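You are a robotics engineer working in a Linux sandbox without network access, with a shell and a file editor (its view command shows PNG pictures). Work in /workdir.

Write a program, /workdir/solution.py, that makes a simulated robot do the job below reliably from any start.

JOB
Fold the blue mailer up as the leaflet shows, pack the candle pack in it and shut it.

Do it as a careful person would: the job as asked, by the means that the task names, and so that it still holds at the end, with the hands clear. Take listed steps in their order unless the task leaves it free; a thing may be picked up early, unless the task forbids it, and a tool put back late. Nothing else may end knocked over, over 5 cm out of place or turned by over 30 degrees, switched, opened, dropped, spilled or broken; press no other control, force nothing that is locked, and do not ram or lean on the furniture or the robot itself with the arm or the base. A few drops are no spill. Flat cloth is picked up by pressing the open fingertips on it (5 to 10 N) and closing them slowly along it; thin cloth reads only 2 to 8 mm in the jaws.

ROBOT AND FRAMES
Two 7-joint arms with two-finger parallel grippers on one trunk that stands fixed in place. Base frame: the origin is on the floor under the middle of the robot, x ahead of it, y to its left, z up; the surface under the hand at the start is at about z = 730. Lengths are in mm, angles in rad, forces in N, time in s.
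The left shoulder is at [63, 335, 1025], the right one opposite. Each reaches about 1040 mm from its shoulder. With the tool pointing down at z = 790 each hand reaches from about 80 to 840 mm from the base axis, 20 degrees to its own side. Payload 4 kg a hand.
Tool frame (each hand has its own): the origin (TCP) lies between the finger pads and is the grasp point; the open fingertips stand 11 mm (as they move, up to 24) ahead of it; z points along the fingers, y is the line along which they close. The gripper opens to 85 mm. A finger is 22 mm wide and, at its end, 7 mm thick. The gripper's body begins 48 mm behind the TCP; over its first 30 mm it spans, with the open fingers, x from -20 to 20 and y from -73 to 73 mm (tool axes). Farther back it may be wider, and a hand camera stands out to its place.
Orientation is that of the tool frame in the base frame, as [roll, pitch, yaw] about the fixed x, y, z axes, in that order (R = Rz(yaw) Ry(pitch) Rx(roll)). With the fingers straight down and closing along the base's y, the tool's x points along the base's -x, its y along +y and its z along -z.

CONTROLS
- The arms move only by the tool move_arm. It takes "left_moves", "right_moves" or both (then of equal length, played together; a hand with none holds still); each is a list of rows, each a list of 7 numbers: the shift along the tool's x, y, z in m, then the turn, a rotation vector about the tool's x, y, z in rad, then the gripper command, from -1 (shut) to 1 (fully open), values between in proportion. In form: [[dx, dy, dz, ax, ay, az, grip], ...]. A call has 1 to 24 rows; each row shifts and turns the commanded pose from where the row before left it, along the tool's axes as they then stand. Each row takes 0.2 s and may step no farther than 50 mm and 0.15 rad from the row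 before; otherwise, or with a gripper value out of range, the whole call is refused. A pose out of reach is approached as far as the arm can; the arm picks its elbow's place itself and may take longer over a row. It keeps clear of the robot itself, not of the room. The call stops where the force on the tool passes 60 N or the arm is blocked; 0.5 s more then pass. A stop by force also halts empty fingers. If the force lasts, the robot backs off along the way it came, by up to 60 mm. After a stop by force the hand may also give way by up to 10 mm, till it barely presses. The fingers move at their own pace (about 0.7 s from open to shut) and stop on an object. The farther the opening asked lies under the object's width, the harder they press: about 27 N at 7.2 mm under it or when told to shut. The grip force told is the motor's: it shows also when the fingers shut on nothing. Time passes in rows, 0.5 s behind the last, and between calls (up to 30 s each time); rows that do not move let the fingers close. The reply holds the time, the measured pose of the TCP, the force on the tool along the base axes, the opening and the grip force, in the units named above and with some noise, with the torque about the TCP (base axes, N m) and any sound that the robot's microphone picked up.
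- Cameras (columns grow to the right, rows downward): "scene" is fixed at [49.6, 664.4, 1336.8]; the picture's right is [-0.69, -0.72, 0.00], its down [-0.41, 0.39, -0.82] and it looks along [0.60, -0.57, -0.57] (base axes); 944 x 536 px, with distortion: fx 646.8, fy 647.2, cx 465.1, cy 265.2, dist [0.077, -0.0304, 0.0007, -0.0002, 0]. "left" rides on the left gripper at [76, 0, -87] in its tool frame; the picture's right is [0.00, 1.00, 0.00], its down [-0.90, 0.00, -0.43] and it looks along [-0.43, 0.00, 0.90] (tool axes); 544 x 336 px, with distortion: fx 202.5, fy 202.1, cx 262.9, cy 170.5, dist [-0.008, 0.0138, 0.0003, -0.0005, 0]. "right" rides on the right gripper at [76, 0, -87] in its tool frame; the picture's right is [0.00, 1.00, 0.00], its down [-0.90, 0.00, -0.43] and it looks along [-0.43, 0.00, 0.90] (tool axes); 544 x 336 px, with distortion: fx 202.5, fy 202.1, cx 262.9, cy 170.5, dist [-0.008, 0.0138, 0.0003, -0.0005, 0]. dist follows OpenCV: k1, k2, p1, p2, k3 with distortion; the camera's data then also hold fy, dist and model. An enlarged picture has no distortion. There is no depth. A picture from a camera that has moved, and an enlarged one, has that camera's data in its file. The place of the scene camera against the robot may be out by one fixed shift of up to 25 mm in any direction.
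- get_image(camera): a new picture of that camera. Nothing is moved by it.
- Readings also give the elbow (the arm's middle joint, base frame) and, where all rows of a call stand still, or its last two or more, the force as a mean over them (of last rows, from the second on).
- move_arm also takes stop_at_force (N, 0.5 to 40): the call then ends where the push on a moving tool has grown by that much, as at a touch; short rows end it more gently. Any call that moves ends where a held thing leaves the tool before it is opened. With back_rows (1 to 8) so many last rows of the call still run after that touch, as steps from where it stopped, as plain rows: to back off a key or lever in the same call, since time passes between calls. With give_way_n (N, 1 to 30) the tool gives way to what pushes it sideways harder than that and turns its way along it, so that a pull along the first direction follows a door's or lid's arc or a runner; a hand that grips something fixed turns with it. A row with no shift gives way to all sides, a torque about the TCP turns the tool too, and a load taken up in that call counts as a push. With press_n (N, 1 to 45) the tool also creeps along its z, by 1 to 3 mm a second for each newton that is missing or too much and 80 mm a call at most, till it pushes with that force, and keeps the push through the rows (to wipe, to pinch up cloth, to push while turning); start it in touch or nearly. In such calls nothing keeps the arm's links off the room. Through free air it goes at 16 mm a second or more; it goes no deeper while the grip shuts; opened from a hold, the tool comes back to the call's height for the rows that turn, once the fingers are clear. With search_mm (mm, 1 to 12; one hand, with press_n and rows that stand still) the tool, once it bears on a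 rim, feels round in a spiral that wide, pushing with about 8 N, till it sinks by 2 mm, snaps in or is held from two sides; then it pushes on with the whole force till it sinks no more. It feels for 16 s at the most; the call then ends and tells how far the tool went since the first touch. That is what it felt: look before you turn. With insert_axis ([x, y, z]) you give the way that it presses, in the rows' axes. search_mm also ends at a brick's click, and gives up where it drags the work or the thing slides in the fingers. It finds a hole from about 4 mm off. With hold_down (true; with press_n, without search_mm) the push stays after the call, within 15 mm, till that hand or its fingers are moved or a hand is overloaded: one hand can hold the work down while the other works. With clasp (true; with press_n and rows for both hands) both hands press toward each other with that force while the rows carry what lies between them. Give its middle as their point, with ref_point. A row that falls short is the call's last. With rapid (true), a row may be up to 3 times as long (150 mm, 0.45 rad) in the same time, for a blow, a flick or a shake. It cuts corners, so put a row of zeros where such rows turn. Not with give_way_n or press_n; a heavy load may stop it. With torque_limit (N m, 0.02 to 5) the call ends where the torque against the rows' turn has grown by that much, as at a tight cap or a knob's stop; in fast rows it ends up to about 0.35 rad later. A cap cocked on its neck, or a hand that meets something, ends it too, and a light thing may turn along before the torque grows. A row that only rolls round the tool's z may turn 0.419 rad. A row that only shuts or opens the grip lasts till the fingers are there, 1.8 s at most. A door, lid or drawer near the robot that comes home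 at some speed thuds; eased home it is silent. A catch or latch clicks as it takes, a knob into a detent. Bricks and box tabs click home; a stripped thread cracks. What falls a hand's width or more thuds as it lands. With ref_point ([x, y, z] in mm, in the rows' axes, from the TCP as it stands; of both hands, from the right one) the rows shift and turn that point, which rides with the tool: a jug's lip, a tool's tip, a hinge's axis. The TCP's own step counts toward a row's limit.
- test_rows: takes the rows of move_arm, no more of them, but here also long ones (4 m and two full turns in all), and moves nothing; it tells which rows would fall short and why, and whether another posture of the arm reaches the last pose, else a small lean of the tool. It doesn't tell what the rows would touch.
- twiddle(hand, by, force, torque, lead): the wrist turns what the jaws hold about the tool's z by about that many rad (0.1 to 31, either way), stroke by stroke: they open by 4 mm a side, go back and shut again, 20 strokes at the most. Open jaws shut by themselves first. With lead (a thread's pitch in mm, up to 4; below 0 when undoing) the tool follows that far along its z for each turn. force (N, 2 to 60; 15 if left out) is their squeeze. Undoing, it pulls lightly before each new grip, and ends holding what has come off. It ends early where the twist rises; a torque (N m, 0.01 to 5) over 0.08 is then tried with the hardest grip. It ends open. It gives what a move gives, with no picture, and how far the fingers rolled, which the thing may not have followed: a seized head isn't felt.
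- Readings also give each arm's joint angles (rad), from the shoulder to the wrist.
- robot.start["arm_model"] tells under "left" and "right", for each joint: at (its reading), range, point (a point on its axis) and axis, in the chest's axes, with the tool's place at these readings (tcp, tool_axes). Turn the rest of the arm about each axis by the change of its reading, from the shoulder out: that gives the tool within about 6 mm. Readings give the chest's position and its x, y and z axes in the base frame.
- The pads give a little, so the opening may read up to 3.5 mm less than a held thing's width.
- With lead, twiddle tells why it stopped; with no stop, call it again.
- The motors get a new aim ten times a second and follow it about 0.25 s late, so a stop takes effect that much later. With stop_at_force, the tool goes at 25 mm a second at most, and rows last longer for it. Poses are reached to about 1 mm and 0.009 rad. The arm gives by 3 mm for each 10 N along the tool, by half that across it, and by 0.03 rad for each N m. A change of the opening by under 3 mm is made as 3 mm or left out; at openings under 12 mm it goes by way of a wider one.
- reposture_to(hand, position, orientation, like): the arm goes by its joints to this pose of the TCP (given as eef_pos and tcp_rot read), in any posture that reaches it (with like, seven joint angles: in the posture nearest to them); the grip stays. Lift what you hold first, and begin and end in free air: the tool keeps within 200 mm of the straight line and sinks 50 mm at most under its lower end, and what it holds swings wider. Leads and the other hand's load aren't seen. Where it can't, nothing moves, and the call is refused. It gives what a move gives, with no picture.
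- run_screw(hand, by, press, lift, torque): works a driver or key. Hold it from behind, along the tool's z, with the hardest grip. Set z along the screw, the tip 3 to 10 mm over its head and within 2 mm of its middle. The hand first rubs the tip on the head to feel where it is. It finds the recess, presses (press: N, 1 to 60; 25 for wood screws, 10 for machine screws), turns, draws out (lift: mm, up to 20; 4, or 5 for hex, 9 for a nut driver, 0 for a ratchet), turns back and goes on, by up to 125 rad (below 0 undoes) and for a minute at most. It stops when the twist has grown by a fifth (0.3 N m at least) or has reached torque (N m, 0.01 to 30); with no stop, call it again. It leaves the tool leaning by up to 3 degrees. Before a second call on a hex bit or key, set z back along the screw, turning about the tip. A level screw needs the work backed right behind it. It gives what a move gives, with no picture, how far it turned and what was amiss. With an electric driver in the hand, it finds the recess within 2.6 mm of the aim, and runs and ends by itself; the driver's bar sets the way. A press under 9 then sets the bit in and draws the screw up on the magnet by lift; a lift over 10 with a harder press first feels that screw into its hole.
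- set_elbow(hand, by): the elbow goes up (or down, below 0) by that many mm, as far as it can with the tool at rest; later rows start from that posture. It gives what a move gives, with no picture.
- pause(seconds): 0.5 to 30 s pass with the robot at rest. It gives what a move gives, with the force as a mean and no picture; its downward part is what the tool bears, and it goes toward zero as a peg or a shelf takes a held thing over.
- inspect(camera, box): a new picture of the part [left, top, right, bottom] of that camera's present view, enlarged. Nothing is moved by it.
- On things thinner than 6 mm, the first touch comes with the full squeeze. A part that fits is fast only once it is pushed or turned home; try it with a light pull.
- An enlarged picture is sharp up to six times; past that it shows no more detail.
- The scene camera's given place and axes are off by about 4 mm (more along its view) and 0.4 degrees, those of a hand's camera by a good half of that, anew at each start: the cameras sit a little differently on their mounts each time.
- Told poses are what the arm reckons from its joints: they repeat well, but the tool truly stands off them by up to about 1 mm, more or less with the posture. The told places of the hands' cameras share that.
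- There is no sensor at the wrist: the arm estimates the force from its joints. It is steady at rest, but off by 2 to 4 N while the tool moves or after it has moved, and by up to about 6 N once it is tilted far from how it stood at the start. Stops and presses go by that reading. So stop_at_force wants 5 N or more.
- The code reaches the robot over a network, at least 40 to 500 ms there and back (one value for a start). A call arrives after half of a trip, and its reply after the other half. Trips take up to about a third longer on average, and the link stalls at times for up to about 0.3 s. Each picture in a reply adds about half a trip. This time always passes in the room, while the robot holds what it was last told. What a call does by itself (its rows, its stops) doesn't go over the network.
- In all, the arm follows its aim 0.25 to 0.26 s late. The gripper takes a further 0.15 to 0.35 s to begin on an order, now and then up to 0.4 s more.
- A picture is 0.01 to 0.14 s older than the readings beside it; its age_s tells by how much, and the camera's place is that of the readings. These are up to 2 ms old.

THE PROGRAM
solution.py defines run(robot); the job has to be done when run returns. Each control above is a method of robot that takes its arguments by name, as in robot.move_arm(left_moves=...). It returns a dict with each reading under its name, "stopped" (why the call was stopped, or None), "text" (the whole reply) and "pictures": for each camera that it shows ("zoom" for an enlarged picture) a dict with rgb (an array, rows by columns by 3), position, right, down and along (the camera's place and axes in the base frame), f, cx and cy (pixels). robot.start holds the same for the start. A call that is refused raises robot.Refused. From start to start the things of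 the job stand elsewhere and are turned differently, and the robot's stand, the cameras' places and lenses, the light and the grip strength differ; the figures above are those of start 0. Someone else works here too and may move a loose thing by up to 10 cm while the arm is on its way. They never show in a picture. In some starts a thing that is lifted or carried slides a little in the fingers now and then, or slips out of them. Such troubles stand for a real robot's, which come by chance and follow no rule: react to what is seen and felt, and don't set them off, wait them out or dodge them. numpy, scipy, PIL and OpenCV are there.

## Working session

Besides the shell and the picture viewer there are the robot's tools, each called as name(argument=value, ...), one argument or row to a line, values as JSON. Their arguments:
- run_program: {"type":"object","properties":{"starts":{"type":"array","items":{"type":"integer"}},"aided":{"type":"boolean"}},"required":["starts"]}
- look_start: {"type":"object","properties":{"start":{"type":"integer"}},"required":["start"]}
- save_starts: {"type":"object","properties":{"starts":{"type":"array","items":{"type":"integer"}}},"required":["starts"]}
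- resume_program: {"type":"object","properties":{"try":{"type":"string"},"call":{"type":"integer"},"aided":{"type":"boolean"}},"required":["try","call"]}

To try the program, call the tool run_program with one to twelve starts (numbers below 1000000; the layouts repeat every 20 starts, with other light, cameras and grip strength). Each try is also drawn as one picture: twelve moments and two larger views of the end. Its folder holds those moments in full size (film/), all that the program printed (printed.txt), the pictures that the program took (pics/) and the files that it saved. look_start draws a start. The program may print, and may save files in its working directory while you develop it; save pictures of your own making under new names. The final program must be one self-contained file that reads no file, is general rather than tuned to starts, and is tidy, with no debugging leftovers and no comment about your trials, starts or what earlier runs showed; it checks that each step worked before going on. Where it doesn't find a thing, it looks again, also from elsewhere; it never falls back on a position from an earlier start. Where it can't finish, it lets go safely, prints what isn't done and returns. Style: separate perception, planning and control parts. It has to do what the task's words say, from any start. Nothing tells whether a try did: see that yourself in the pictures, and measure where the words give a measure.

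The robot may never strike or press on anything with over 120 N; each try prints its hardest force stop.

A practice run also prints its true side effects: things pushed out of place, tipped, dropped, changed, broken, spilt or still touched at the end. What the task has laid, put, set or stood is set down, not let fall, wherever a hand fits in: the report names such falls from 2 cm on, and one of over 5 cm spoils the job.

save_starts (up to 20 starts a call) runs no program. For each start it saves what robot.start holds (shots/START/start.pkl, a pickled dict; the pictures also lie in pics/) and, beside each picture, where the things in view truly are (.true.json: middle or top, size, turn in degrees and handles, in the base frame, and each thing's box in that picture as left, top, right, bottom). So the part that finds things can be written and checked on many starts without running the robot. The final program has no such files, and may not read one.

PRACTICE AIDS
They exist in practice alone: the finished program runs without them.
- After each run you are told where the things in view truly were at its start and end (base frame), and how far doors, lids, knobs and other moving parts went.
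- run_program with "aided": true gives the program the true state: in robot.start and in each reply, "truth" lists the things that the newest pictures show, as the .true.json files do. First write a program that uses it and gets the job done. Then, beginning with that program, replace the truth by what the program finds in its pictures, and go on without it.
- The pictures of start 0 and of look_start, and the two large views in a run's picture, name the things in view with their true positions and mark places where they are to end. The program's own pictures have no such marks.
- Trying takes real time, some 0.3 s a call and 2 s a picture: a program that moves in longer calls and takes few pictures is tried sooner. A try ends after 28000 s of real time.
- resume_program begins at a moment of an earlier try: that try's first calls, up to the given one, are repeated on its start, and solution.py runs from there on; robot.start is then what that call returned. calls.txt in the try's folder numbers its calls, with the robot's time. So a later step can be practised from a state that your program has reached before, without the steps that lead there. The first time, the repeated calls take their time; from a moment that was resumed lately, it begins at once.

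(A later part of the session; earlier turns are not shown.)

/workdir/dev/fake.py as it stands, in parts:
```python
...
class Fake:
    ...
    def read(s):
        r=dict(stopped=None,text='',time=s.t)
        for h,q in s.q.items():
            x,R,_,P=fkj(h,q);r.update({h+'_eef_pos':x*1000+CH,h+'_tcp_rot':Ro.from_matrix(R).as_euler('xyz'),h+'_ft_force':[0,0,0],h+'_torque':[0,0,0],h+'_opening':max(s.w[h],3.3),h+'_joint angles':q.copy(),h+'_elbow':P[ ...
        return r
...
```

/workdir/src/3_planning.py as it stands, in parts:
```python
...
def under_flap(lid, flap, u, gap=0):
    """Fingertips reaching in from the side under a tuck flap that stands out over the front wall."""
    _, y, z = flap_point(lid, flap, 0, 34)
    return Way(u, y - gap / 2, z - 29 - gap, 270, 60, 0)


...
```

```bash
cd /workdir && cat src/5_job.py
```

```text
# ================================================================ control: the job

class Job:
    """Runs the steps in the leaflet's order. Each looks first, checks its result and is repeated if it failed."""

    TRIES = 4

    def __init__(self, robot):
        self.robot, self.arms, self.eyes = robot, Arms(robot), Eyes(robot)
        self.box, self.folds = MIDDLE_OF_REACH, dict(FLAT)
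        self.home = self.span = self.pack = self.holder = self.way_back = None
        self.worked, self.tries = (), 0

    def steps(self):
        """Each step with what it is for and the folds that it works on."""
        return [('find the mailer', self.survey, ()),
                ('slide the blank into reach', self.slide_blank, ('back', 'left back ear')),
                ('raise the back wall', self.raise_back, ('back', 'left back ear', 'right back ear')),
                ('raise the front wall', self.raise_front, ('front',)),
                *((f'turn in the {hand} ears', partial(self.turn_ears, hand), (f'{hand} back ear', f'{hand} front ear'))
                  for hand in ('right', 'left')),
                *((f'roll in the {hand} side', partial(self.roll_side, hand), (f'{hand} outer', f'{hand} inner'))
                  for hand in ('left', 'right')),
                ('put the candle pack in', self.put_pack, ()),
                ('fold the tuck flap', self.crease_flap, ('flap',)),
                ('fold the wings and shut the lid', self.shut_lid, ('lid', 'flap', 'left wing', 'right wing'))]

    def run(self):
        steps = self.steps()
        for index, (name, step, self.worked) in enumerate(steps):
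            for self.tries in range(self.TRIES):
                try:
                    if self.tries and self.home:
                        self.find_mailer()
                    step()
                    break
                except (Failed, self.robot.Refused) as trouble:
                    print(f'Could not {name}: {trouble}')
                    self.let_go()
            else:
                print('Not done:', '; '.join(name for name, *_ in steps[index:]))
                return
        print('The mailer is folded, packed and shut.')

    # ---------------------------------------------------------------- moving and looking

    def go(self, step=45, touch=None, **paths):
        self.arms.move({hand: [way if isinstance(way, Pose) else self.box.pose(hand, way)
                               for way in (path if isinstance(path, list) else [path])]
                        for hand, path in paths.items()}, step, touch)

    def do(self, hand, path, step=45):
        self.go(step, **{hand: path})

    def both(self, path, step=45):
        self.go(step, left=path, right=path)

    def roll(self, hand, azimuth):
        self.arms.roll(hand, self.box.pose(hand, VIEW._replace(azimuth=azimuth)).turn[0])

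    def stand_by(self, hand, way=VIEW):
        """Brings a free hand to where it sees the mailer, in a posture that suits the work ahead."""
        self.arms.posture(hand, self.square().pose(hand, way))

    def square(self):
        return self.box._replace(yaw=-90)

    def overview(self, way=VIEW):
        for hand in HANDS:
            self.stand_by(hand, way)

    def let_go(self):
        """Puts the pack back if it is held, then opens the hands, draws them back and lifts them clear."""
        self.holder = None
        if self.way_back and self.arms.grips_pack('right'):
            with suppress(Failed, self.robot.Refused):
                aim = self.arms.aim['right']
                self.do('right', [aim._replace(tip=vec(*aim.tip[:2], TABLE + 160)), *self.way_back], 30)
        for hand in HANDS:
            aim, clear = self.arms.actual(hand), self.square().pose(hand, HIGH_VIEW)
            loose = aim._replace(opening=min(max(aim.opening, self.arms.opening(hand) + 16), OPEN))
            back = loose._replace(tip=loose.tip - 60 * tool_axes(loose.turn)[:, 2])
            clear = Pose(clear.tip, vec(aim.turn[0], *clear.turn[1:]), loose.opening)
            high = clear._replace(tip=vec(*back.tip[:2], clear.tip[2]))
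            for path in ([aim] + [loose] * 4 + [back], [high], [clear]) if aim.tip[2] < TABLE + 185 else ([clear],):
                try:
                    self.do(hand, path, 30)
                    self.arms.set_elbow(hand)
                except (Failed, self.robot.Refused) as trouble:
                    print(f'The {hand} hand was held up while leaving: {trouble}')

    def look(self, doubtful=()):
        """Measures the mailer's place and folds; returns how far it is from where it was expected."""
        expected = self.box
        self.box, self.folds = self.eyes.mailer(self.eyes.views(), self.box, self.folds, doubtful)
        return self.box.gap(expected)

    def find_mailer(self):
        """Looks for the mailer from high up, and from other places if it isn't seen."""
        for shift in (0, -130, 130):
            for hand in HANDS:
                self.arms.posture(hand, Frame(self.box.x, self.box.y + shift, -90).pose(hand, HIGH_VIEW))
            with suppress(Failed):
                last_seen = self.box if self.home else None
                self.box, self.folds = self.eyes.mailer(self.eyes.views(), last_seen, self.folds, self.worked)
                return
        raise Failed('the mailer is not in sight')

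    def see_pack(self, bottom=0):
        """Looks at the pack with the right hand's camera; tells whether it was seen."""
        pack = self.eyes.pack(*self.eyes.views(['right']), self.span, bottom)
        self.pack = pack or self.pack
        return bool(pack)

    def find_pack(self):
        """Looks for the pack where it was last seen, then from several places along the table."""
        others = [Frame(np.mean(self.span), self.home.y - by, 0) for by in (250, 130, 370, 0)]
        for place in filter(None, [self.pack, *others]):
            self.arms.posture('right', place._replace(yaw=-90).pose('right', PACK_VIEW))
            if self.see_pack():
                return
        raise Failed('the candle pack is not in sight')

    def pack_place(self):
        """The pack's X and Y in the mailer's frame."""
        return self.box.local(self.pack.world((0, 0, 0)))[:2]

    def confirm(self, within=6):
        """A last look before a hand touches."""
        self.require(self.look() < within, 'the mailer has moved')

    def close_in(self, hand, path):
        """Goes to a pose at the mailer and follows it if it is moved meanwhile."""
        for _ in range(3):
            self.do(hand, path, 30)
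            if self.look() < 6:
                return
            path = path[-1:]
        raise Failed('the mailer keeps moving')

    @staticmethod
    def require(condition, trouble):
        if not condition:
            raise Failed(trouble)

    def pinch(self, hand, way, what):
        self.do(hand, [way] * 3, 15)
        self.require(self.arms.pinches_card(hand), f'{what} is not between the fingers')

    def hold_front(self, hand):
        """Has this hand pinch the front wall; the other one lets go of it afterwards."""
        if self.holder == hand and self.arms.pinches_card(hand):
            return
        self.stand_by(hand)
        self.look()
        self.do(hand, drawn_back(front_grip(30), 60)._replace(opening=30))
        self.confirm()
        self.do(hand, front_grip(30), 30)
        self.pinch(hand, front_grip(), 'the front wall')
        self.release_front()
        self.holder = hand

    def release_front(self):
        if self.holder:
            self.do(self.holder, [front_grip(0, 36)] + [front_grip(24, 36)] * 3
                    + [drawn_back(front_grip(24, 36), 60), VIEW], 30)
        self.holder = None

    def regrip_front(self):
        """Sets the holding hand anew where the mailer has shifted in it."""
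        loose = self.box.pose(self.holder, front_grip(24))
        self.do(self.holder, [front_grip()] + [loose] * 3)
        self.look()
        self.do(self.holder, front_grip(24))
        self.pinch(self.holder, front_grip(), 'the front wall')

    def carry(self, route):
        """Slides the mailer along by its front wall, which the left hand holds."""
        self.do('left', [place.pose('left', front_grip()) for place in route], 15)
        self.box = route[-1]
        self.stand_by('right')
        if self.look() > 3:
            self.regrip_front()

    def make_room(self):
        """Moves the mailer where it has come too near to the robot or the pack."""
        self.find_pack()
        goal = folding_place(self.home, self.span, self.pack, 150)
        if goal.x > self.box.x + 20 or pack_clearance(np.array(self.box), self.pack, FOLDING_ZONES) < 6:
            self.carry(sliding_route(self.box, goal, self.span, self.pack))

    # ---------------------------------------------------------------- the steps

    def survey(self):
        self.find_mailer()
        middle, views = Frame(*self.box.world((0, 40, 0))[:2], -90), []
        for way in (Way(140, -40, 170, 250, 12, 20), Way(140, 40, 170, 115, 22, 15), HIGH_VIEW):
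            self.go(**{hand: middle.pose(hand, way) for hand in HANDS})
            views += self.eyes.views()
        self.eyes.calibrate(views, self.box)
        self.span = self.eyes.table_span(views, self.box)
        self.home = self.box

    def slide_blank(self):
        """Uses a back ear as a handle: lifts the lid off the table by it and slides the blank into place.
        The wall is only bent further while the base is held or the ear slants, or it would twist in a weak pinch."""
        self.find_pack()
        self.overview()
        self.look()
        route = sliding_route(self.box, folding_place(self.home, self.span, self.pack, 200), self.span, self.pack)
        handle, hold = partial(ear_handle, self.box), blank_hold(self.box)
        if self.folds['left back ear'] < 30:
            self.stand_ear_up(hold)
        else:
            self.take_ear(handle)
            self.arms.set_elbow('left', 1000)
            self.do('right', [hold._replace(z=50), hold._replace(z=15), hold], 30)
        bend = 50 if self.folds['back'] > 5 and self.box.gap(route[-1]) < 70 else 32
        self.do('left', [handle(wall, 75) for wall in (*np.linspace(self.folds['back'], bend, 5), 28)])
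        self.do('right', [drawn_back(hold, 40), self.square().pose('right', VIEW)])
        grips = map(handle, (28, 28, 28, 28, 32, 40), (80, 85, 80, 70, 60, 56))
        self.do('left', [place.pose('left', grip) for place, grip in zip(route, grips)], 20)
        self.box = route[-1]
        self.folds.update({'back': 20, 'left back ear': 54})
        self.require(self.arms.pinches_card('left'), 'the back ear slipped out')
        self.arms.set_elbow('left', 1000)
        self.do('left', [handle(46, 55), handle(52, 55), handle(36, 57)] + [handle(34, 58, 24)] * 3, 20)
        self.do('left', [drawn_back(handle(34, 58, 24), 110)])
        self.overview()
        self.require(self.look(self.worked) < 50, 'it is not in its place')
        self.require(self.folds['back'] > 13, 'the back wall is not creased')

    def stand_ear_up(self, hold):
        """Holds the blank down with the right hand, lifts the left back ear by its edge and pinches it."""
        pad = partial(ear_pad, self.box)
        press, crack, stand = edge_lift(92.4, 53.1, 4.5 + 0.7 * self.tries)
        self.arms.posture('left', self.box.pose('left', pad(155, 150)))
        self.go(left=pad(155, 60), right=hold._replace(z=50))
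        self.confirm()
        self.do('right', hold, 15)
        self.confirm(15)
        self.do('left', [pad(*p) for p in press], 20)
        self.do('left', [pad(*p) for p in crack], 8)
        self.do('left', [pad(*p) for p in stand], 8)
        self.do('left', ear_handle(self.box, 0, 90, OPEN, 40), 15)
        self.pinch('left', ear_handle(self.box, 0, 90), 'the back ear')

    def take_ear(self, grip):
        """Pinches the left back ear where it stands."""
        wall, ear = self.folds['back'], self.folds['left back ear']
        self.arms.posture('left', self.box.pose('left', drawn_back(grip(wall, ear, 28), 130)))
        self.do('left', drawn_back(grip(wall, ear, 28), 65))
        self.confirm()
        self.do('left', grip(wall, ear, 28), 25)
        self.pinch('left', grip(wall, ear), 'the back ear')

    def raise_back(self):
        """Overfolds the wall by its ear and waits for the crease to set, so that it springs back to upright."""
        self.take_ear(ear_grip)
        self.do('left', [ear_swing(wall) for wall in np.linspace(self.folds['back'], 56, 5)[1:]])
        self.arms.set_elbow('left', 1075 + 0.8 * self.box.y)
        self.do('left', [ear_swing(wall) for wall in range(64, 137, 8)])
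        self.do('left', [ear_swing(wall) for wall in (143, 150, 152)])
        self.folds.update({'back': 86, 'left back ear': 5, 'right back ear': -12})
        self.require(self.arms.pinches_card('left'), 'the back ear slipped out')
        self.arms.wait(30)
        self.do('left', [ear_grip(*s) for s in ((143, -22), (130, -12), (115, 0), (100, 8), (92, 10))])
        self.do('left', [ear_grip(92, 10, 30)] * 3)
        self.do('left', [drawn_back(ear_grip(92, 10, 30), 70), VIEW])
        self.look(self.worked)
        self.require(self.folds['back'] > 74, 'it does not stay up')

    def raise_front(self):
        """Presses the base down, lifts the wall by its edge, overfolds it and keeps hold of it."""
        self.stand_by('left')
        self.stand_by('right', SIDE_VIEW)
        self.look()
        hold, beside = Way(15, 18, 16, 270, 37, -7), Way(15, 0, 18, 270, 37, -12)
        press, crack, stand = edge_lift(56.5, 54.5, 6 + 0.7 * self.tries)
        self.go(left=front_pad(122, 70), right=drawn_back(beside, 100))
        self.confirm()
        self.do('right', [beside, hold])
        self.do('right', hold._replace(u=18, y=13, z=-13), 12)
        self.arms.bear('right', rot(Z, self.box.yaw) @ vec(0, 5, 42))
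        self.confirm(15)
        self.do('left', [front_pad(*p) for p in press], 20)
        self.do('left', [front_pad(*p) for p in crack], 8)
        self.do('left', [front_pad(*p, tilt) for p, tilt in zip(stand, (0, 0, 0, 0, -6, -12))], 8)
        self.do('left', [front_push(118)] * 4)
        self.do('left', [front_push(wall) for wall in range(130, 161, 10)], 12)
        self.arms.wait(15)
        self.do('left', [front_push(wall) for wall in range(150, 79, -10)], 15)
        self.do('left', front_grip(30))
        self.pinch('left', front_grip(), 'the front wall')
        self.holder = 'left'
        self.folds.update({'front': 90, 'left front ear': -25, 'right front ear': -25})
        self.do('right', [hold, drawn_back(hold, 100), SIDE_VIEW])

    def turn_ears(self, hand):
        """Pushes each ear nearly flat against its wall, so that it springs back to a right angle."""
        self.hold_front(OTHER[hand])
        if hand == 'right':
            self.make_room()
        for end in ('back', 'front'):
            if self.folds[f'{hand} {end} ear'] < 70:
                self.stand_by(hand)
                self.look()
                first = ear_push(end, -40)
                self.do(hand, [drawn_back(first, 75), first])
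                self.do(hand, [ear_push(end, ear) for ear in np.linspace(-20, 167, 13)], 15)
                self.arms.wait(2)
                self.do(hand, [ear_push(end, ear) for ear in np.linspace(150, 70, 5)], 20)
                self.do(hand, [drawn_back(ear_push(end, 70), 80), VIEW])
                self.folds[f'{hand} {end} ear'] = 85
        self.look(self.worked)
        self.require(min(self.folds[ear] for ear in self.worked) >= 70, 'an ear stands out')

    def roll_side(self, hand):
        holder = OTHER[hand]
        self.hold_front(holder)
        if hand == 'right':
            self.make_room()
        self.stand_by(hand, SIDE_VIEW)
        self.look()
        self.do(holder, front_grip(0, 25), 8)
        if self.folds[hand + ' outer'] < 25:
            self.crease_side(hand)
        if self.folds[holder + ' inner'] < 60:
            self.straighten_back(hand)
        self.stand_by(hand, SIDE_VIEW)
        self.look()
        self.tuck_side(hand)
        self.do(holder, front_grip(0, 31), 8)
        self.folds.update({f'{hand} {part}': 90 for part in ('outer', 'top', 'inner', 'front ear', 'back ear')})
        self.folds.update(back=90, front=90)
        self.look()
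        self.require(self.arms.clicked, 'the tabs did not click')

    def crease_side(self, hand):
        """Tips the mailer to get a finger under the side, pulls the side upright and creases its top inward."""
        holder = OTHER[hand]
        self.do(hand, side_pad(235, 130, 0))
        for _ in range(3):
            tipped = turned(front_grip(0, 36), vec(95.6, 0, 0), rot(Y, 5))
            self.go(**{hand: side_pad(225, 45, 30), holder: tipped})
            self.do(hand, [side_pad(218, 12, 30), side_pad(199, 10, 30)], 20)
            self.do(holder, [front_grip(), front_grip(0, 25)], 10)
            self.do(hand, [side_scoop(18), side_grip(15, 60, 40)], 15)
            self.do(hand, [side_grip(15, 60)] * 3)
            if self.arms.pinches_card(hand):
                break
            self.do(hand, side_pad(235, 130, 0))
            self.regrip_front()
        self.require(self.arms.pinches_card(hand), 'the side is not between the fingers')
        self.do(hand, [side_grip(*s) for s in ((25, 60), (35, 62), (50, 70), (70, 85), (88, 103))], 15)
        self.require(self.arms.pinches_card(hand), 'the side slipped out')
        self.do(hand, [side_crease(88, 103)] * 2)
        self.do(hand, [side_crease(91, total) for total in range(110, 211, 20)], 12)
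        self.do(hand, [side_crease(*s) for s in ((88, 185), (78, 160), (65, 135, 5), (52, 112, 15), (38, 88, 30))], 15)
        self.do(hand, [side_crease(38, 88, 30)._replace(z=125), SIDE_VIEW])
        self.folds.update({hand + ' outer': 43, hand + ' top': 40, hand + ' inner': 12})

    def straighten_back(self, hand):
        """Nudges the open lid forward, so that the back wall stands upright and its ears clear the side."""
        def behind(u, y, z):
            return Way(u, y, z, 270, 0, 0, 40)

        self.do(hand, [behind(120, 0, 235), behind(45, 170, 235), behind(45, 170, 185)])
        self.do(hand, behind(45, 35, 188), 25)
        self.do(hand, behind(45, 110, 188), 12)
        self.do(hand, [behind(45, 110, 240), behind(180, 0, 240)])
        self.folds['back'] = 88

    def tuck_side(self, hand):
        """Rolls the inner wall over and down between the fingers, squeezes it and presses its tabs home."""
        self.arms.clicked = False
        self.do(hand, [side_pad(200, 125, 30), side_push(44, 60, 42, 40)])
        self.do(hand, side_push(44, 90, 42, 27), 20)
        self.do(hand, [side_push(*s) for s in ((50, 112, 42, 27), (58, 128, 42, 28), (70, 152, 40))], 12)
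        self.do(hand, [side_push(80, 170, 32), side_push(88, 185, 22)], 12)
        self.do(hand, [side_pad(97.8, 38, 10), side_pad(97.8, 24, 0), side_pad(97.8, 8, 0)], 8)
        self.do(hand, [side_pad(97.3, 8, 0, 28)] * 2)
        self.do(hand, [side_pad(92.3, 8, 0, 0)] * 4)
        self.do(hand, [side_pad(92.3, 8, 0, 0)] + [side_pad(106, 8, 0, 28)] * 3)
        self.do(hand, [side_pad(106, 72, 0, 28), side_pad(86, 72, 0, 0, 0), side_pad(86, 64, 0, 0, 0)])
        self.do(hand, side_pad(86, 44, 0, 0, 0), 4)
        self.do(hand, [side_pad(86, 100, 0, 0), SIDE_VIEW])

    def put_pack(self):
        self.release_front()
        self.stand_by('left')
        self.find_pack()
        if (np.abs(self.pack_place()) < (30, 25)).all():
            self.retake_pack()
        else:
            self.bring_pack()
        self.require(self.see_pack(86) and self.arms.grips_pack('right'), 'it slipped out')
        u = self.box.local(self.arms.aim['right'].tip)[0] - self.pack_place()[0]
        self.do('right', over_base(u, -8, 80), 30)
        self.go(12, 9, right=over_base(u, -5, 17))
        height = self.box.local(self.arms.aim['right'].tip)[2] + 6
        self.do('right', [over_base(u, -5, height, 64)] * 3)
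        self.do('right', [over_base(u, -8, 70, 64), over_base(0, -25, 130, 64)], 30)
        self.look()
        self.require(self.see_pack(CARD) and abs(self.pack_place()[0]) < 6, 'it is not in the middle')
        self.do('right', VIEW)

    def bring_pack(self):
        """Takes the pack from the table and carries it round the open lid to over the base."""
        self.do('right', over_pack(self.box, self.pack, 150, 80, 15))
        for _ in range(4):
            expected = self.pack
            self.do('right', over_pack(self.box, self.pack, 65, 80))
            self.require(self.see_pack(), 'it is no longer under the hand')
            if np.hypot(self.pack.x - expected.x, self.pack.y - expected.y) < 8:
                break
        at = partial(over_pack, self.box, self.pack)
        self.do('right', [at(50, 80), at(25, 80)] + [at(14)] * 4)
        self.require(self.arms.grips_pack('right'), 'it is not between the fingers')
        self.do('right', at(45), 15)
        u, y = self.pack_place()
        lifted = Way(max(u, 215), y - 30, 160, self.arms.aim['right'].turn[0] - self.box.yaw)
        beside = over_base(235, -25, 160)
        self.way_back = [self.box.pose('right', beside), self.box.pose('right', lifted), at(45), at(20), at(15)]
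        self.close_in('right', [lifted, beside])
        self.close_in('right', [over_base(150, -25, 110), over_base(0, -20, 100)])

    def retake_pack(self):
        """Lifts the pack out of the mailer again."""
        self.do('right', [over_base(100, -25, 150, 70), over_base(0, -25, 130, 70)])
        self.require(self.see_pack(CARD), 'it is not seen in the mailer')
        u, y = self.pack_place()
        self.do('right', [over_base(u, y - 3, 70, 70), over_base(u, y, 25, 70)] + [over_base(u, y, 17)] * 4, 30)
        self.require(self.arms.grips_pack('right'), 'it is not between the fingers')
        self.close_in('right', [over_base(u, -8, 80), over_base(0, -20, 100)])

    def crease_flap(self):
        """Slides the mailer to where it is shut and bends the tuck flap, which springs most of the way back."""
        self.hold_front('left')
        self.carry([closing_place(self.home, self.span)])
        self.do('left', front_grip(0, 28), 8)
        near = flap_grip(0, self.folds['flap'], 40)
        self.do('right', [drawn_back(near, 70)._replace(u=170), drawn_back(near, 70), near])
        self.pinch('right', near._replace(opening=0), 'the flap')
        self.do('right', [flap_grip(-flap / 9, flap) for flap in (15, 30, 45, 60, 78)])
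        self.require(self.arms.pinches_card('right'), 'the flap slipped out')
        self.do('right', [flap_grip(0, flap) for flap in (55, 35, 20)])
        off = flap_grip(0, 24, 30)
        self.do('right', [off] * 3 + [drawn_back(off, 60), HIGH_VIEW])
        self.release_front()
        self.folds['flap'] = 28

    def shut_lid(self):
        self.overview(LID_VIEW)
        self.look()
        if self.folds['lid'] > 54 and not flap_is_in(self.folds):
            self.lift_lid()
        if self.folds['lid'] < 40:
            self.enter_wings()
        elif not flap_is_in(self.folds):
            self.stand_by('left', BEFORE_FLAP)
            self.meet_flap()
        if not flap_is_in(self.folds):
            self.enter_flap()
        else:
            self.stand_by('right', SIDE_VIEW)
            self.do('right', lid_push(self.folds['lid'], -30), 30)
        self.do('right', [lid_push(84), lid_push(90), lid_push(90, 11)], 8)
        self.arms.wait(8)
        self.require(self.arms.lag('right') < 9, 'the lid does not go down')
        self.do('right', [lid_push(90, -30), SIDE_VIEW], 20)
        self.stand_by('left', SIDE_VIEW)
        self.do('left', LOW_VIEW)
        self.folds.update(lid=90, flap=90)
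        self.look(('lid', 'flap'))
        self.require(self.folds['lid'] > 79 and flap_is_in(self.folds), 'the lid does not stay down')
        self.do('left', SIDE_VIEW)

    def lift_lid(self):
        """Raises a lid whose flap has stayed outside, far enough for the flap to clear the front wall."""
        lid, flap = self.folds['lid'], self.folds['flap']
        self.stand_by('left', SIDE_VIEW)
        self.do('left', [under_flap(lid, flap, u, 8) for u in (150, 60)], 30)
        self.do('left', [under_flap(angle, flap, 60) for angle in np.linspace(lid, 40, 4)], 10)
        self.do('left', [under_flap(40, flap, u, 16) for u in (60, 150)] + [SIDE_VIEW], 20)
        self.stand_by('left', LID_VIEW)
        self.folds['lid'] = 48
        self.look(('lid', 'flap'))

    def enter_wings(self):
        """Each hand folds a wing; together they swing the lid until the wings are between the side walls."""
        lid, wing = self.folds['lid'], np.mean([self.folds[hand + ' wing'] for hand in HANDS])
        near = wing_grip(lid, wing, 30)
        self.both(drawn_back(near, 70), 30)
        self.confirm()
        self.both([near] + [near._replace(opening=0)] * 3, 30)
        self.require(all(map(self.arms.pinches_card, HANDS)), 'a wing is not between the fingers')
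        self.both([wing_grip(*s) for s in np.linspace((lid, wing), (0, 96), 5)[1:]])
        for hand in HANDS:
            self.arms.set_elbow(hand, 1195)
        self.both([lowered(wing_grip(lid, 95), 3) for lid in (10, 20, 28)])
        self.both([lowered(wing_grip(lid, 95), 4) for lid in (36, 42, 46)])
        self.folds.update({'lid': 47, 'flap': 33, 'left wing': 88, 'right wing': 88})
        self.require(all(map(self.arms.pinches_card, HANDS)), 'a wing slipped out')
        loose = wing_grip(46, 92, 14)
        leave = [lowered(wing_grip(46, 94), 1)] + [loose] * 3 + [drawn_back(loose, 45)]
        self.do('left', leave, 30)
        self.meet_flap()
        self.do('right', leave + [Way(170, -60, 170, 90, 28, -10, 26)], 30)
        self.roll('right', 180)

    def meet_flap(self):
        """Sets the left hand on the flap, where it keeps the lid from springing open."""
        touch = flap_push(self.folds['lid'], self.folds['flap'])
        self.do('left', BEFORE_FLAP, 30)
        self.do('left', [drawn_back(touch, 50), touch], 25)

    def enter_flap(self):
        """The left hand folds the flap in behind the front wall while the right one keeps the mailer from sliding."""
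        folding = np.linspace((self.folds['lid'] + 2, self.folds['flap']), (56, 113), 6)[1:]
        self.look()
        self.roll('right', 270)
        self.arms.set_elbow('right', 1200)
        self.do('right', [backstop(*s) for s in ((150, 70, 130), (60, 95, 70), (0, 85, 38), (-12, 70.5, 34))], 30)
        self.do('left', [flap_push(*s) for s in folding], 6)
        self.do('left', [astride(-43, 74), astride(-44, 68), astride(-45.5, 62)], 4)
        self.do('right', [backstop(-12, 85, 38), backstop(60, 95, 80), lid_push(66, -30), lid_push(68)], 30)
        self.do('right', lid_push(77), 8)
        self.folds.update(lid=70, flap=100)
        self.require(self.arms.lag('right') < 11, 'the flap is caught on the front wall')
        self.do('left', [astride(-58, 66, 80)] * 2 + [astride(-58, 130, 80), VIEW._replace(azimuth=0, lean=10)], 30)


def run(robot):
    Job(robot).run()
```

```bash
cd /workdir && python3 - <<'E'
p='src/5_job.py'
s=open(p).read()
s=s.replace("np.linspace(lid, 40, 4)], 10)","np.linspace(lid, 47, 4)], 10)")
s=s.replace("[under_flap(40, flap, u, 16) for u in (60, 150)]","[under_flap(47, flap, u, 16) for u in (60, 150)]")
open(p,'w').write(s)
E
grep -n "under_flap" -A8 src/3_planning.py; cat /tmp/inject.py; ls runs | tail -12; cat src/1_geometry.py src/4_control.py
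```

```text
257:def under_flap(lid, flap, u, gap=0):
258-    """Fingertips reaching in from the side under a tuck flap that stands out over the front wall."""
259-    _, y, z = flap_point(lid, flap, 0, 34)
260-    return Way(u, y - gap / 2, z - 29 - gap, 270, 60, 0)
261-
262-
263-def backstop(u, y, z):
264-    return Way(u, y, z, 270, 40, 23, 26)
265-


def inject(j):
    j.box=Frame(559.7,12,-91.8); j.home=Frame(427,18,5.6); j.span=(246.2,706.2)
    j.eyes.mounts=vec(-0.6,-1.1,-2.,-0.3,0,0.1,1.7,0,-0.6,0.1,-0.1,0.1)
    j.folds.update({f'{h} {p}':90 for h in HANDS for p in ('outer','top','inner','front ear','back ear')}); j.folds.update(back=90,front=90,lid=67,flap=37)
    j.folds.update({'left wing':88,'right wing':61})
046_start8008
046_start9009
047_start1001
047_start11019
047_start216
047_start4004
048_start1001
048_start11019
048_start216
048_start3003
049_start3003
050_start3003
"""Folds the blue mailer, packs the candle pack in it and shuts the lid.

Mailer frame: origin under the middle of the base, X to the right, Y toward the lid, Z up; mm and degrees.
A hand's waypoints use u, the distance along X toward that hand's own side, so one path serves both hands.
"""
import re
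from collections import namedtuple
from contextlib import suppress
from functools import partial

import cv2
import numpy as np
from scipy.spatial.transform import Rotation

# ================================================================ geometry

TABLE = 730.0
X, Y, Z = np.eye(3)
HANDS = ('left', 'right')
SIGN = {'left': -1, 'right': 1}
OTHER = {'left': 'right', 'right': 'left'}
OPEN = 85.0
CARD = 3.0
PACK = np.array([150.0, 55.0, 36.0])


def vec(*values):
    return np.array(values, float)


def cos_sin(deg):
    return np.cos(np.radians(deg)), np.sin(np.radians(deg))


def ray(deg):
    return vec(*cos_sin(deg))


def rot(axis, deg):
    return Rotation.from_rotvec(np.radians(deg) * np.asarray(axis, float)).as_matrix()


def wrap(deg):
    return (deg + 180) % 360 - 180


def grid(*axes):
    return np.stack(np.meshgrid(*axes), -1).reshape(-1, len(axes)).astype(float)


def tool_axes(turn):
    """Axes of a tool given as (azimuth of its camera side, lean of its wrist along x, along y)."""
    lean = Rotation.from_rotvec(np.radians([-turn[2], turn[1], 0])).as_matrix()
    return lean @ rot(Z, turn[0] - 180) @ np.diag([-1.0, 1, -1])


def tool_turn(axes, near):
    """Inverse of tool_axes, with the azimuth closest to near."""
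    normal = np.cross(-Z, axes[:, 2])
    size = np.linalg.norm(normal)
    lean = normal / max(size, 1e-9) * np.arctan2(size, -axes[2, 2])
    x = Rotation.from_rotvec(-lean).apply(axes[:, 0])
    azimuth = np.degrees(np.arctan2(x[1], x[0]))
    return vec(near + wrap(azimuth - near), np.degrees(lean[1]), -np.degrees(lean[0]))


def tip_ahead(opening):
    """How far the fingertips stand ahead of the TCP."""
    return np.sqrt(57.5 ** 2 - (opening / 2 - 5.7) ** 2) - 33


# A hand in the base frame: the point between its fingertips, its turn (see tool_axes) and its opening.
Pose = namedtuple('Pose', 'tip turn opening')
# A hand in a thing's frame: its camera faces `azimuth` and its wrist leans by `lean` toward `toward`
# (0 outward, 90 along Y, 180 inward, 270 against Y).
Way = namedtuple('Way', 'u y z azimuth lean toward opening', defaults=(0, 0, 0))


class Frame(namedtuple('Frame', 'x y yaw')):
    """A place on the table."""

    def world(self, points):
        return np.asarray(points, float) @ rot(Z, self.yaw).T + vec(self.x, self.y, TABLE)

    def local(self, points):
        return (np.asarray(points, float) - vec(self.x, self.y, TABLE)) @ rot(Z, self.yaw)

    def pose(self, hand, way):
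        azimuth, toward = way.azimuth, way.toward
        if hand == 'left':
            azimuth, toward = 180 - azimuth, 180 - toward
        return Pose(self.world((SIGN[hand] * way.u, way.y, way.z)),
                    vec(azimuth + self.yaw, *(way.lean * ray(toward + self.yaw))), way.opening)

    def gap(self, other):
        """How far a point 100 mm from the origin moves at most between the two places."""
        return np.hypot(self.x - other.x, self.y - other.y) + 100 * np.radians(abs(wrap(self.yaw - other.yaw)))


# A part of the blank: the part it hangs on, a point of its hinge, the way it reaches from there, its flat outline.
Panel = namedtuple('Panel', 'parent hinge outward outline')


def blank_panels():
    def across(half):
        return np.array(half + [(-x, y) for x, y in half[::-1]], float)

    def along(half):
        return half + [(x, -y) for x, y in half[::-1]]

    notched = [(4, -101.5), (11, -111.3), (92.4, -111.3), (92.4, -56.5)]
    panels = {
        'base': Panel(None, vec(0, 0, 0), Y, across([(95.6, -56.5), (95.6, 56.5)])),
        'front': Panel('base', vec(0, -56.5, 0), -Y, across(notched)),
        'back': Panel('base', vec(0, 56.5, 0), Y, across([(92.4, 56.5), (92.4, 111.6)])),
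        'lid': Panel('back', vec(0, 111.6, 0), Y, across([(84.6, 111.6), (84.6, 221.2)])),
        'flap': Panel('lid', vec(0, 221.2, 0), Y, across([(80.3, 221.2), (80.3, 253), (74, 264), (63, 271)]))}
    ear = [(92.4, 59.5), (145.2, 59.5), (145.2, 93.8), (121, 107.5), (92.4, 109.8)]
    wing = [(84.6, 114), (99, 120), (112, 130), (122, 144), (130.9, 163), (130.9, 199), (84.6, 215.6)]
    inner = [(157.6, 53.6), (211.2, 51), (211.2, 38), (212.7, 38), (212.7, 21), (211.2, 21)]
    for side, sign in SIGN.items():
        for name, parent, outline in (
                ('front ear', 'front', [(x, -y) for x, y in ear]), ('back ear', 'back', ear), ('wing', 'lid', wing),
                ('outer', 'base', along([(95.6, 57.3), (151, 57.3)])),
                ('top', f'{side} outer', along([(151, 54.2), (157.6, 54.2)])),
                ('inner', f'{side} top', along(inner))):
            outline = np.array(outline) * (sign, 1)
            panels[f'{side} {name}'] = Panel(parent, vec(outline[0, 0], 0, 0), sign * X, outline)
    return panels


def pack_panels():
    x, y, z = PACK / (2, 2, 1)
    panels = {'base': Panel(None, vec(0, 0, 0), Y, np.array([(x, -y), (x, y), (-x, y), (-x, -y)]))}
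    for sign in (-1, 1):
        for name, outward, outline in (('end', X, [(x, -y), (x + z, -y), (x + z, y), (x, y)]),
                                       ('side', Y, [(x, y), (x, y + z), (-x, y + z), (-x, y)])):
            outline = sign * np.array(outline)
            panels[f'{name} {sign}'] = Panel('base', vec(*outline[0], 0), sign * outward, outline)
    return panels


PANELS = blank_panels()
FLAT = dict.fromkeys(PANELS, 0.0)


class Failed(Exception):
    """A step could not be brought to its end."""


# ================================================================ control: the arms

class Arms:
    """Turns fingertip poses into rows for move_arm and keeps track of the commanded poses."""

    ELBOW_HEIGHT = {'left': 1130, 'right': 1175}

    def __init__(self, robot):
        self.robot = robot
        self.reading = robot.start
        self.aim = {}
        self.clicked = False
        for hand in HANDS:
            wrist = np.degrees(self.reading[hand + '_joint angles'][6])
            self.aim[hand] = self.measured(hand, SIGN[hand] * (wrist + 28), np.clip(self.opening(hand), 0, OPEN))

    def opening(self, hand):
        return self.reading[hand + '_opening']

    def force(self, hand):
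        return np.array(self.reading[hand + '_ft_force'])

    def pinches_card(self, hand):
        return self.aim[hand].opening == 0 and 0.5 * CARD < self.opening(hand) < 2.5 * CARD

    def grips_pack(self, hand):
        return self.aim[hand].opening == 0 and abs(self.opening(hand) - PACK[1]) < 8

    def measured(self, hand, azimuth, opening):
        axes = Rotation.from_euler('xyz', self.reading[hand + '_tcp_rot']).as_matrix()
        tip = np.array(self.reading[hand + '_eef_pos']) + axes[:, 2] * tip_ahead(opening)
        return Pose(tip, tool_turn(axes, azimuth), opening)

    def actual(self, hand):
        return self.measured(hand, self.aim[hand].turn[0], self.aim[hand].opening)

    def lag(self, hand):
        """How far a hand is from where it was told to be."""
        return np.linalg.norm(self.actual(hand).tip - self.aim[hand].tip)

    @staticmethod
    def between(a, b, part):
        return Pose(*(p + (q - p) * part for p, q in zip(a, b)))

    @staticmethod
    def row(a, b):
        axes_a, axes_b = tool_axes(a.turn), tool_axes(b.turn)
        shift = b.tip - axes_b[:, 2] * tip_ahead(b.opening) - a.tip + axes_a[:, 2] * tip_ahead(a.opening)
        turn = Rotation.from_matrix(axes_a.T @ axes_b).as_rotvec()
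        return [*map(float, axes_a.T @ shift / 1000), *map(float, turn), float(b.opening / OPEN * 2 - 1)]

    def row_count(self, a, b, step):
        sixths = np.array([self.row(self.between(a, b, k / 6), self.between(a, b, (k + 1) / 6)) for k in range(6)])
        shift = 6000 * np.linalg.norm(sixths[:, :3], axis=1).max()
        turn = 6 * np.linalg.norm(sixths[:, 3:6], axis=1).max()
        only_rolls = shift < 1e-6 and np.abs(sixths[:, 3:5]).max() < 1e-9
        rows = max(shift / step, turn / (0.4 if only_rolls else 0.14), abs(b.opening - a.opening) / 30, 1)
        return int(np.ceil(rows - 1e-6))

    def move(self, paths, step=45, touch=None):
        """Plays the hands' lists of poses together, in rows of at most `step` mm; with `touch`, only up to a push
        of that many newtons."""
        tracks = {hand: [self.aim[hand]] for hand in paths}
        for k in range(max(map(len, paths.values()))):
            goals = {hand: path[min(k, len(path) - 1)] for hand, path in paths.items()}
            count = max(self.row_count(tracks[hand][-1], goals[hand], step) for hand in paths)
            for hand, track in tracks.items():
                track += [self.between(track[-1], goals[hand], (i + 1) / count) for i in range(count)]
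        for first in range(0, len(track) - 1, 24):
            parts = {hand: track[first:first + 25] for hand, track in tracks.items()}
            rows = {hand + '_moves': list(map(self.row, part, part[1:])) for hand, part in parts.items()}
            self.reading = self.robot.move_arm(**rows, **({'stop_at_force': touch} if touch else {}))
            self.clicked |= 'click' in self.reading['text']
            self.aim.update({hand: part[-1] for hand, part in parts.items()})
            stop = self.reading['stopped'] or ('out of reach' if 'out of reach' in self.reading['text'] else None)
            if not stop:
                continue
            number = re.search(r'in row (\d+)', stop)
            reached = min(first + (int(number.group(1)) if number else 24), len(track) - 1)
            rest = {hand: tracks.get(hand, [self.aim[hand]]) for hand in HANDS}
            self.aim.update({hand: track[reached] for hand, track in tracks.items()})
            self.aim = {hand: self.actual(hand) for hand in HANDS}
            if 'left the tool' in stop:
                return self.move({hand: track[reached + 1:] or track[-1:] for hand, track in rest.items()}, step, touch)
            if touch and number:
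                return
            raise Failed(stop)

    def roll(self, hand, azimuth):
        """Turns a hand about its own axis."""
        aim = self.aim[hand]
        self.move({hand: [aim._replace(turn=vec(azimuth, *aim.turn[1:]))]})

    def posture(self, hand, pose):
        """Goes to a pose with the wrist bent the natural way and the elbow out and low."""
        aim, pose = self.aim[hand], pose._replace(opening=self.aim[hand].opening)
        is_near = np.abs(pose.turn - aim.turn).max() < 30 and self.reading[hand + '_joint angles'][5] > 0.5
        if is_near or not self.swing(hand, pose):
            self.move({hand: [pose]})
        if self.lag(hand) > 4:
            self.aim[hand] = self.actual(hand)
        self.set_elbow(hand)

    def swing(self, hand, pose):
        """Has the arm find its own way to a pose, joint by joint; tells whether there was one."""
        axes, like = tool_axes(pose.turn), np.radians([-42, 74, -105, 104, 57, 79, SIGN[hand] * pose.turn[0] - 60])
        try:
            self.reading = self.robot.reposture_to(
                hand=hand, position=(pose.tip - axes[:, 2] * tip_ahead(pose.opening)).tolist(),
                orientation=Rotation.from_matrix(axes).as_euler('xyz').tolist(), like=like.tolist())
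        except self.robot.Refused:
            return False
        self.aim[hand] = self.measured(hand, pose.turn[0], pose.opening)
        return True

    def set_elbow(self, hand, height=None):
        rise = (height or self.ELBOW_HEIGHT[hand]) - self.reading[hand + '_elbow'][2]
        if abs(rise) > 25:
            self.reading = self.robot.set_elbow(hand=hand, by=float(rise))

    def bear(self, hand, force):
        """Shifts the aim of a hand that presses on something until it feels the given force."""
        for _ in range(3):
            miss = self.force(hand) - force
            if np.linalg.norm(miss) > 4:
                self.move({hand: [self.aim[hand]._replace(tip=self.aim[hand].tip + miss * vec(.45, .5, .6))]}, 6)

    def wait(self, seconds):
        self.reading = self.robot.pause(seconds=seconds)
```

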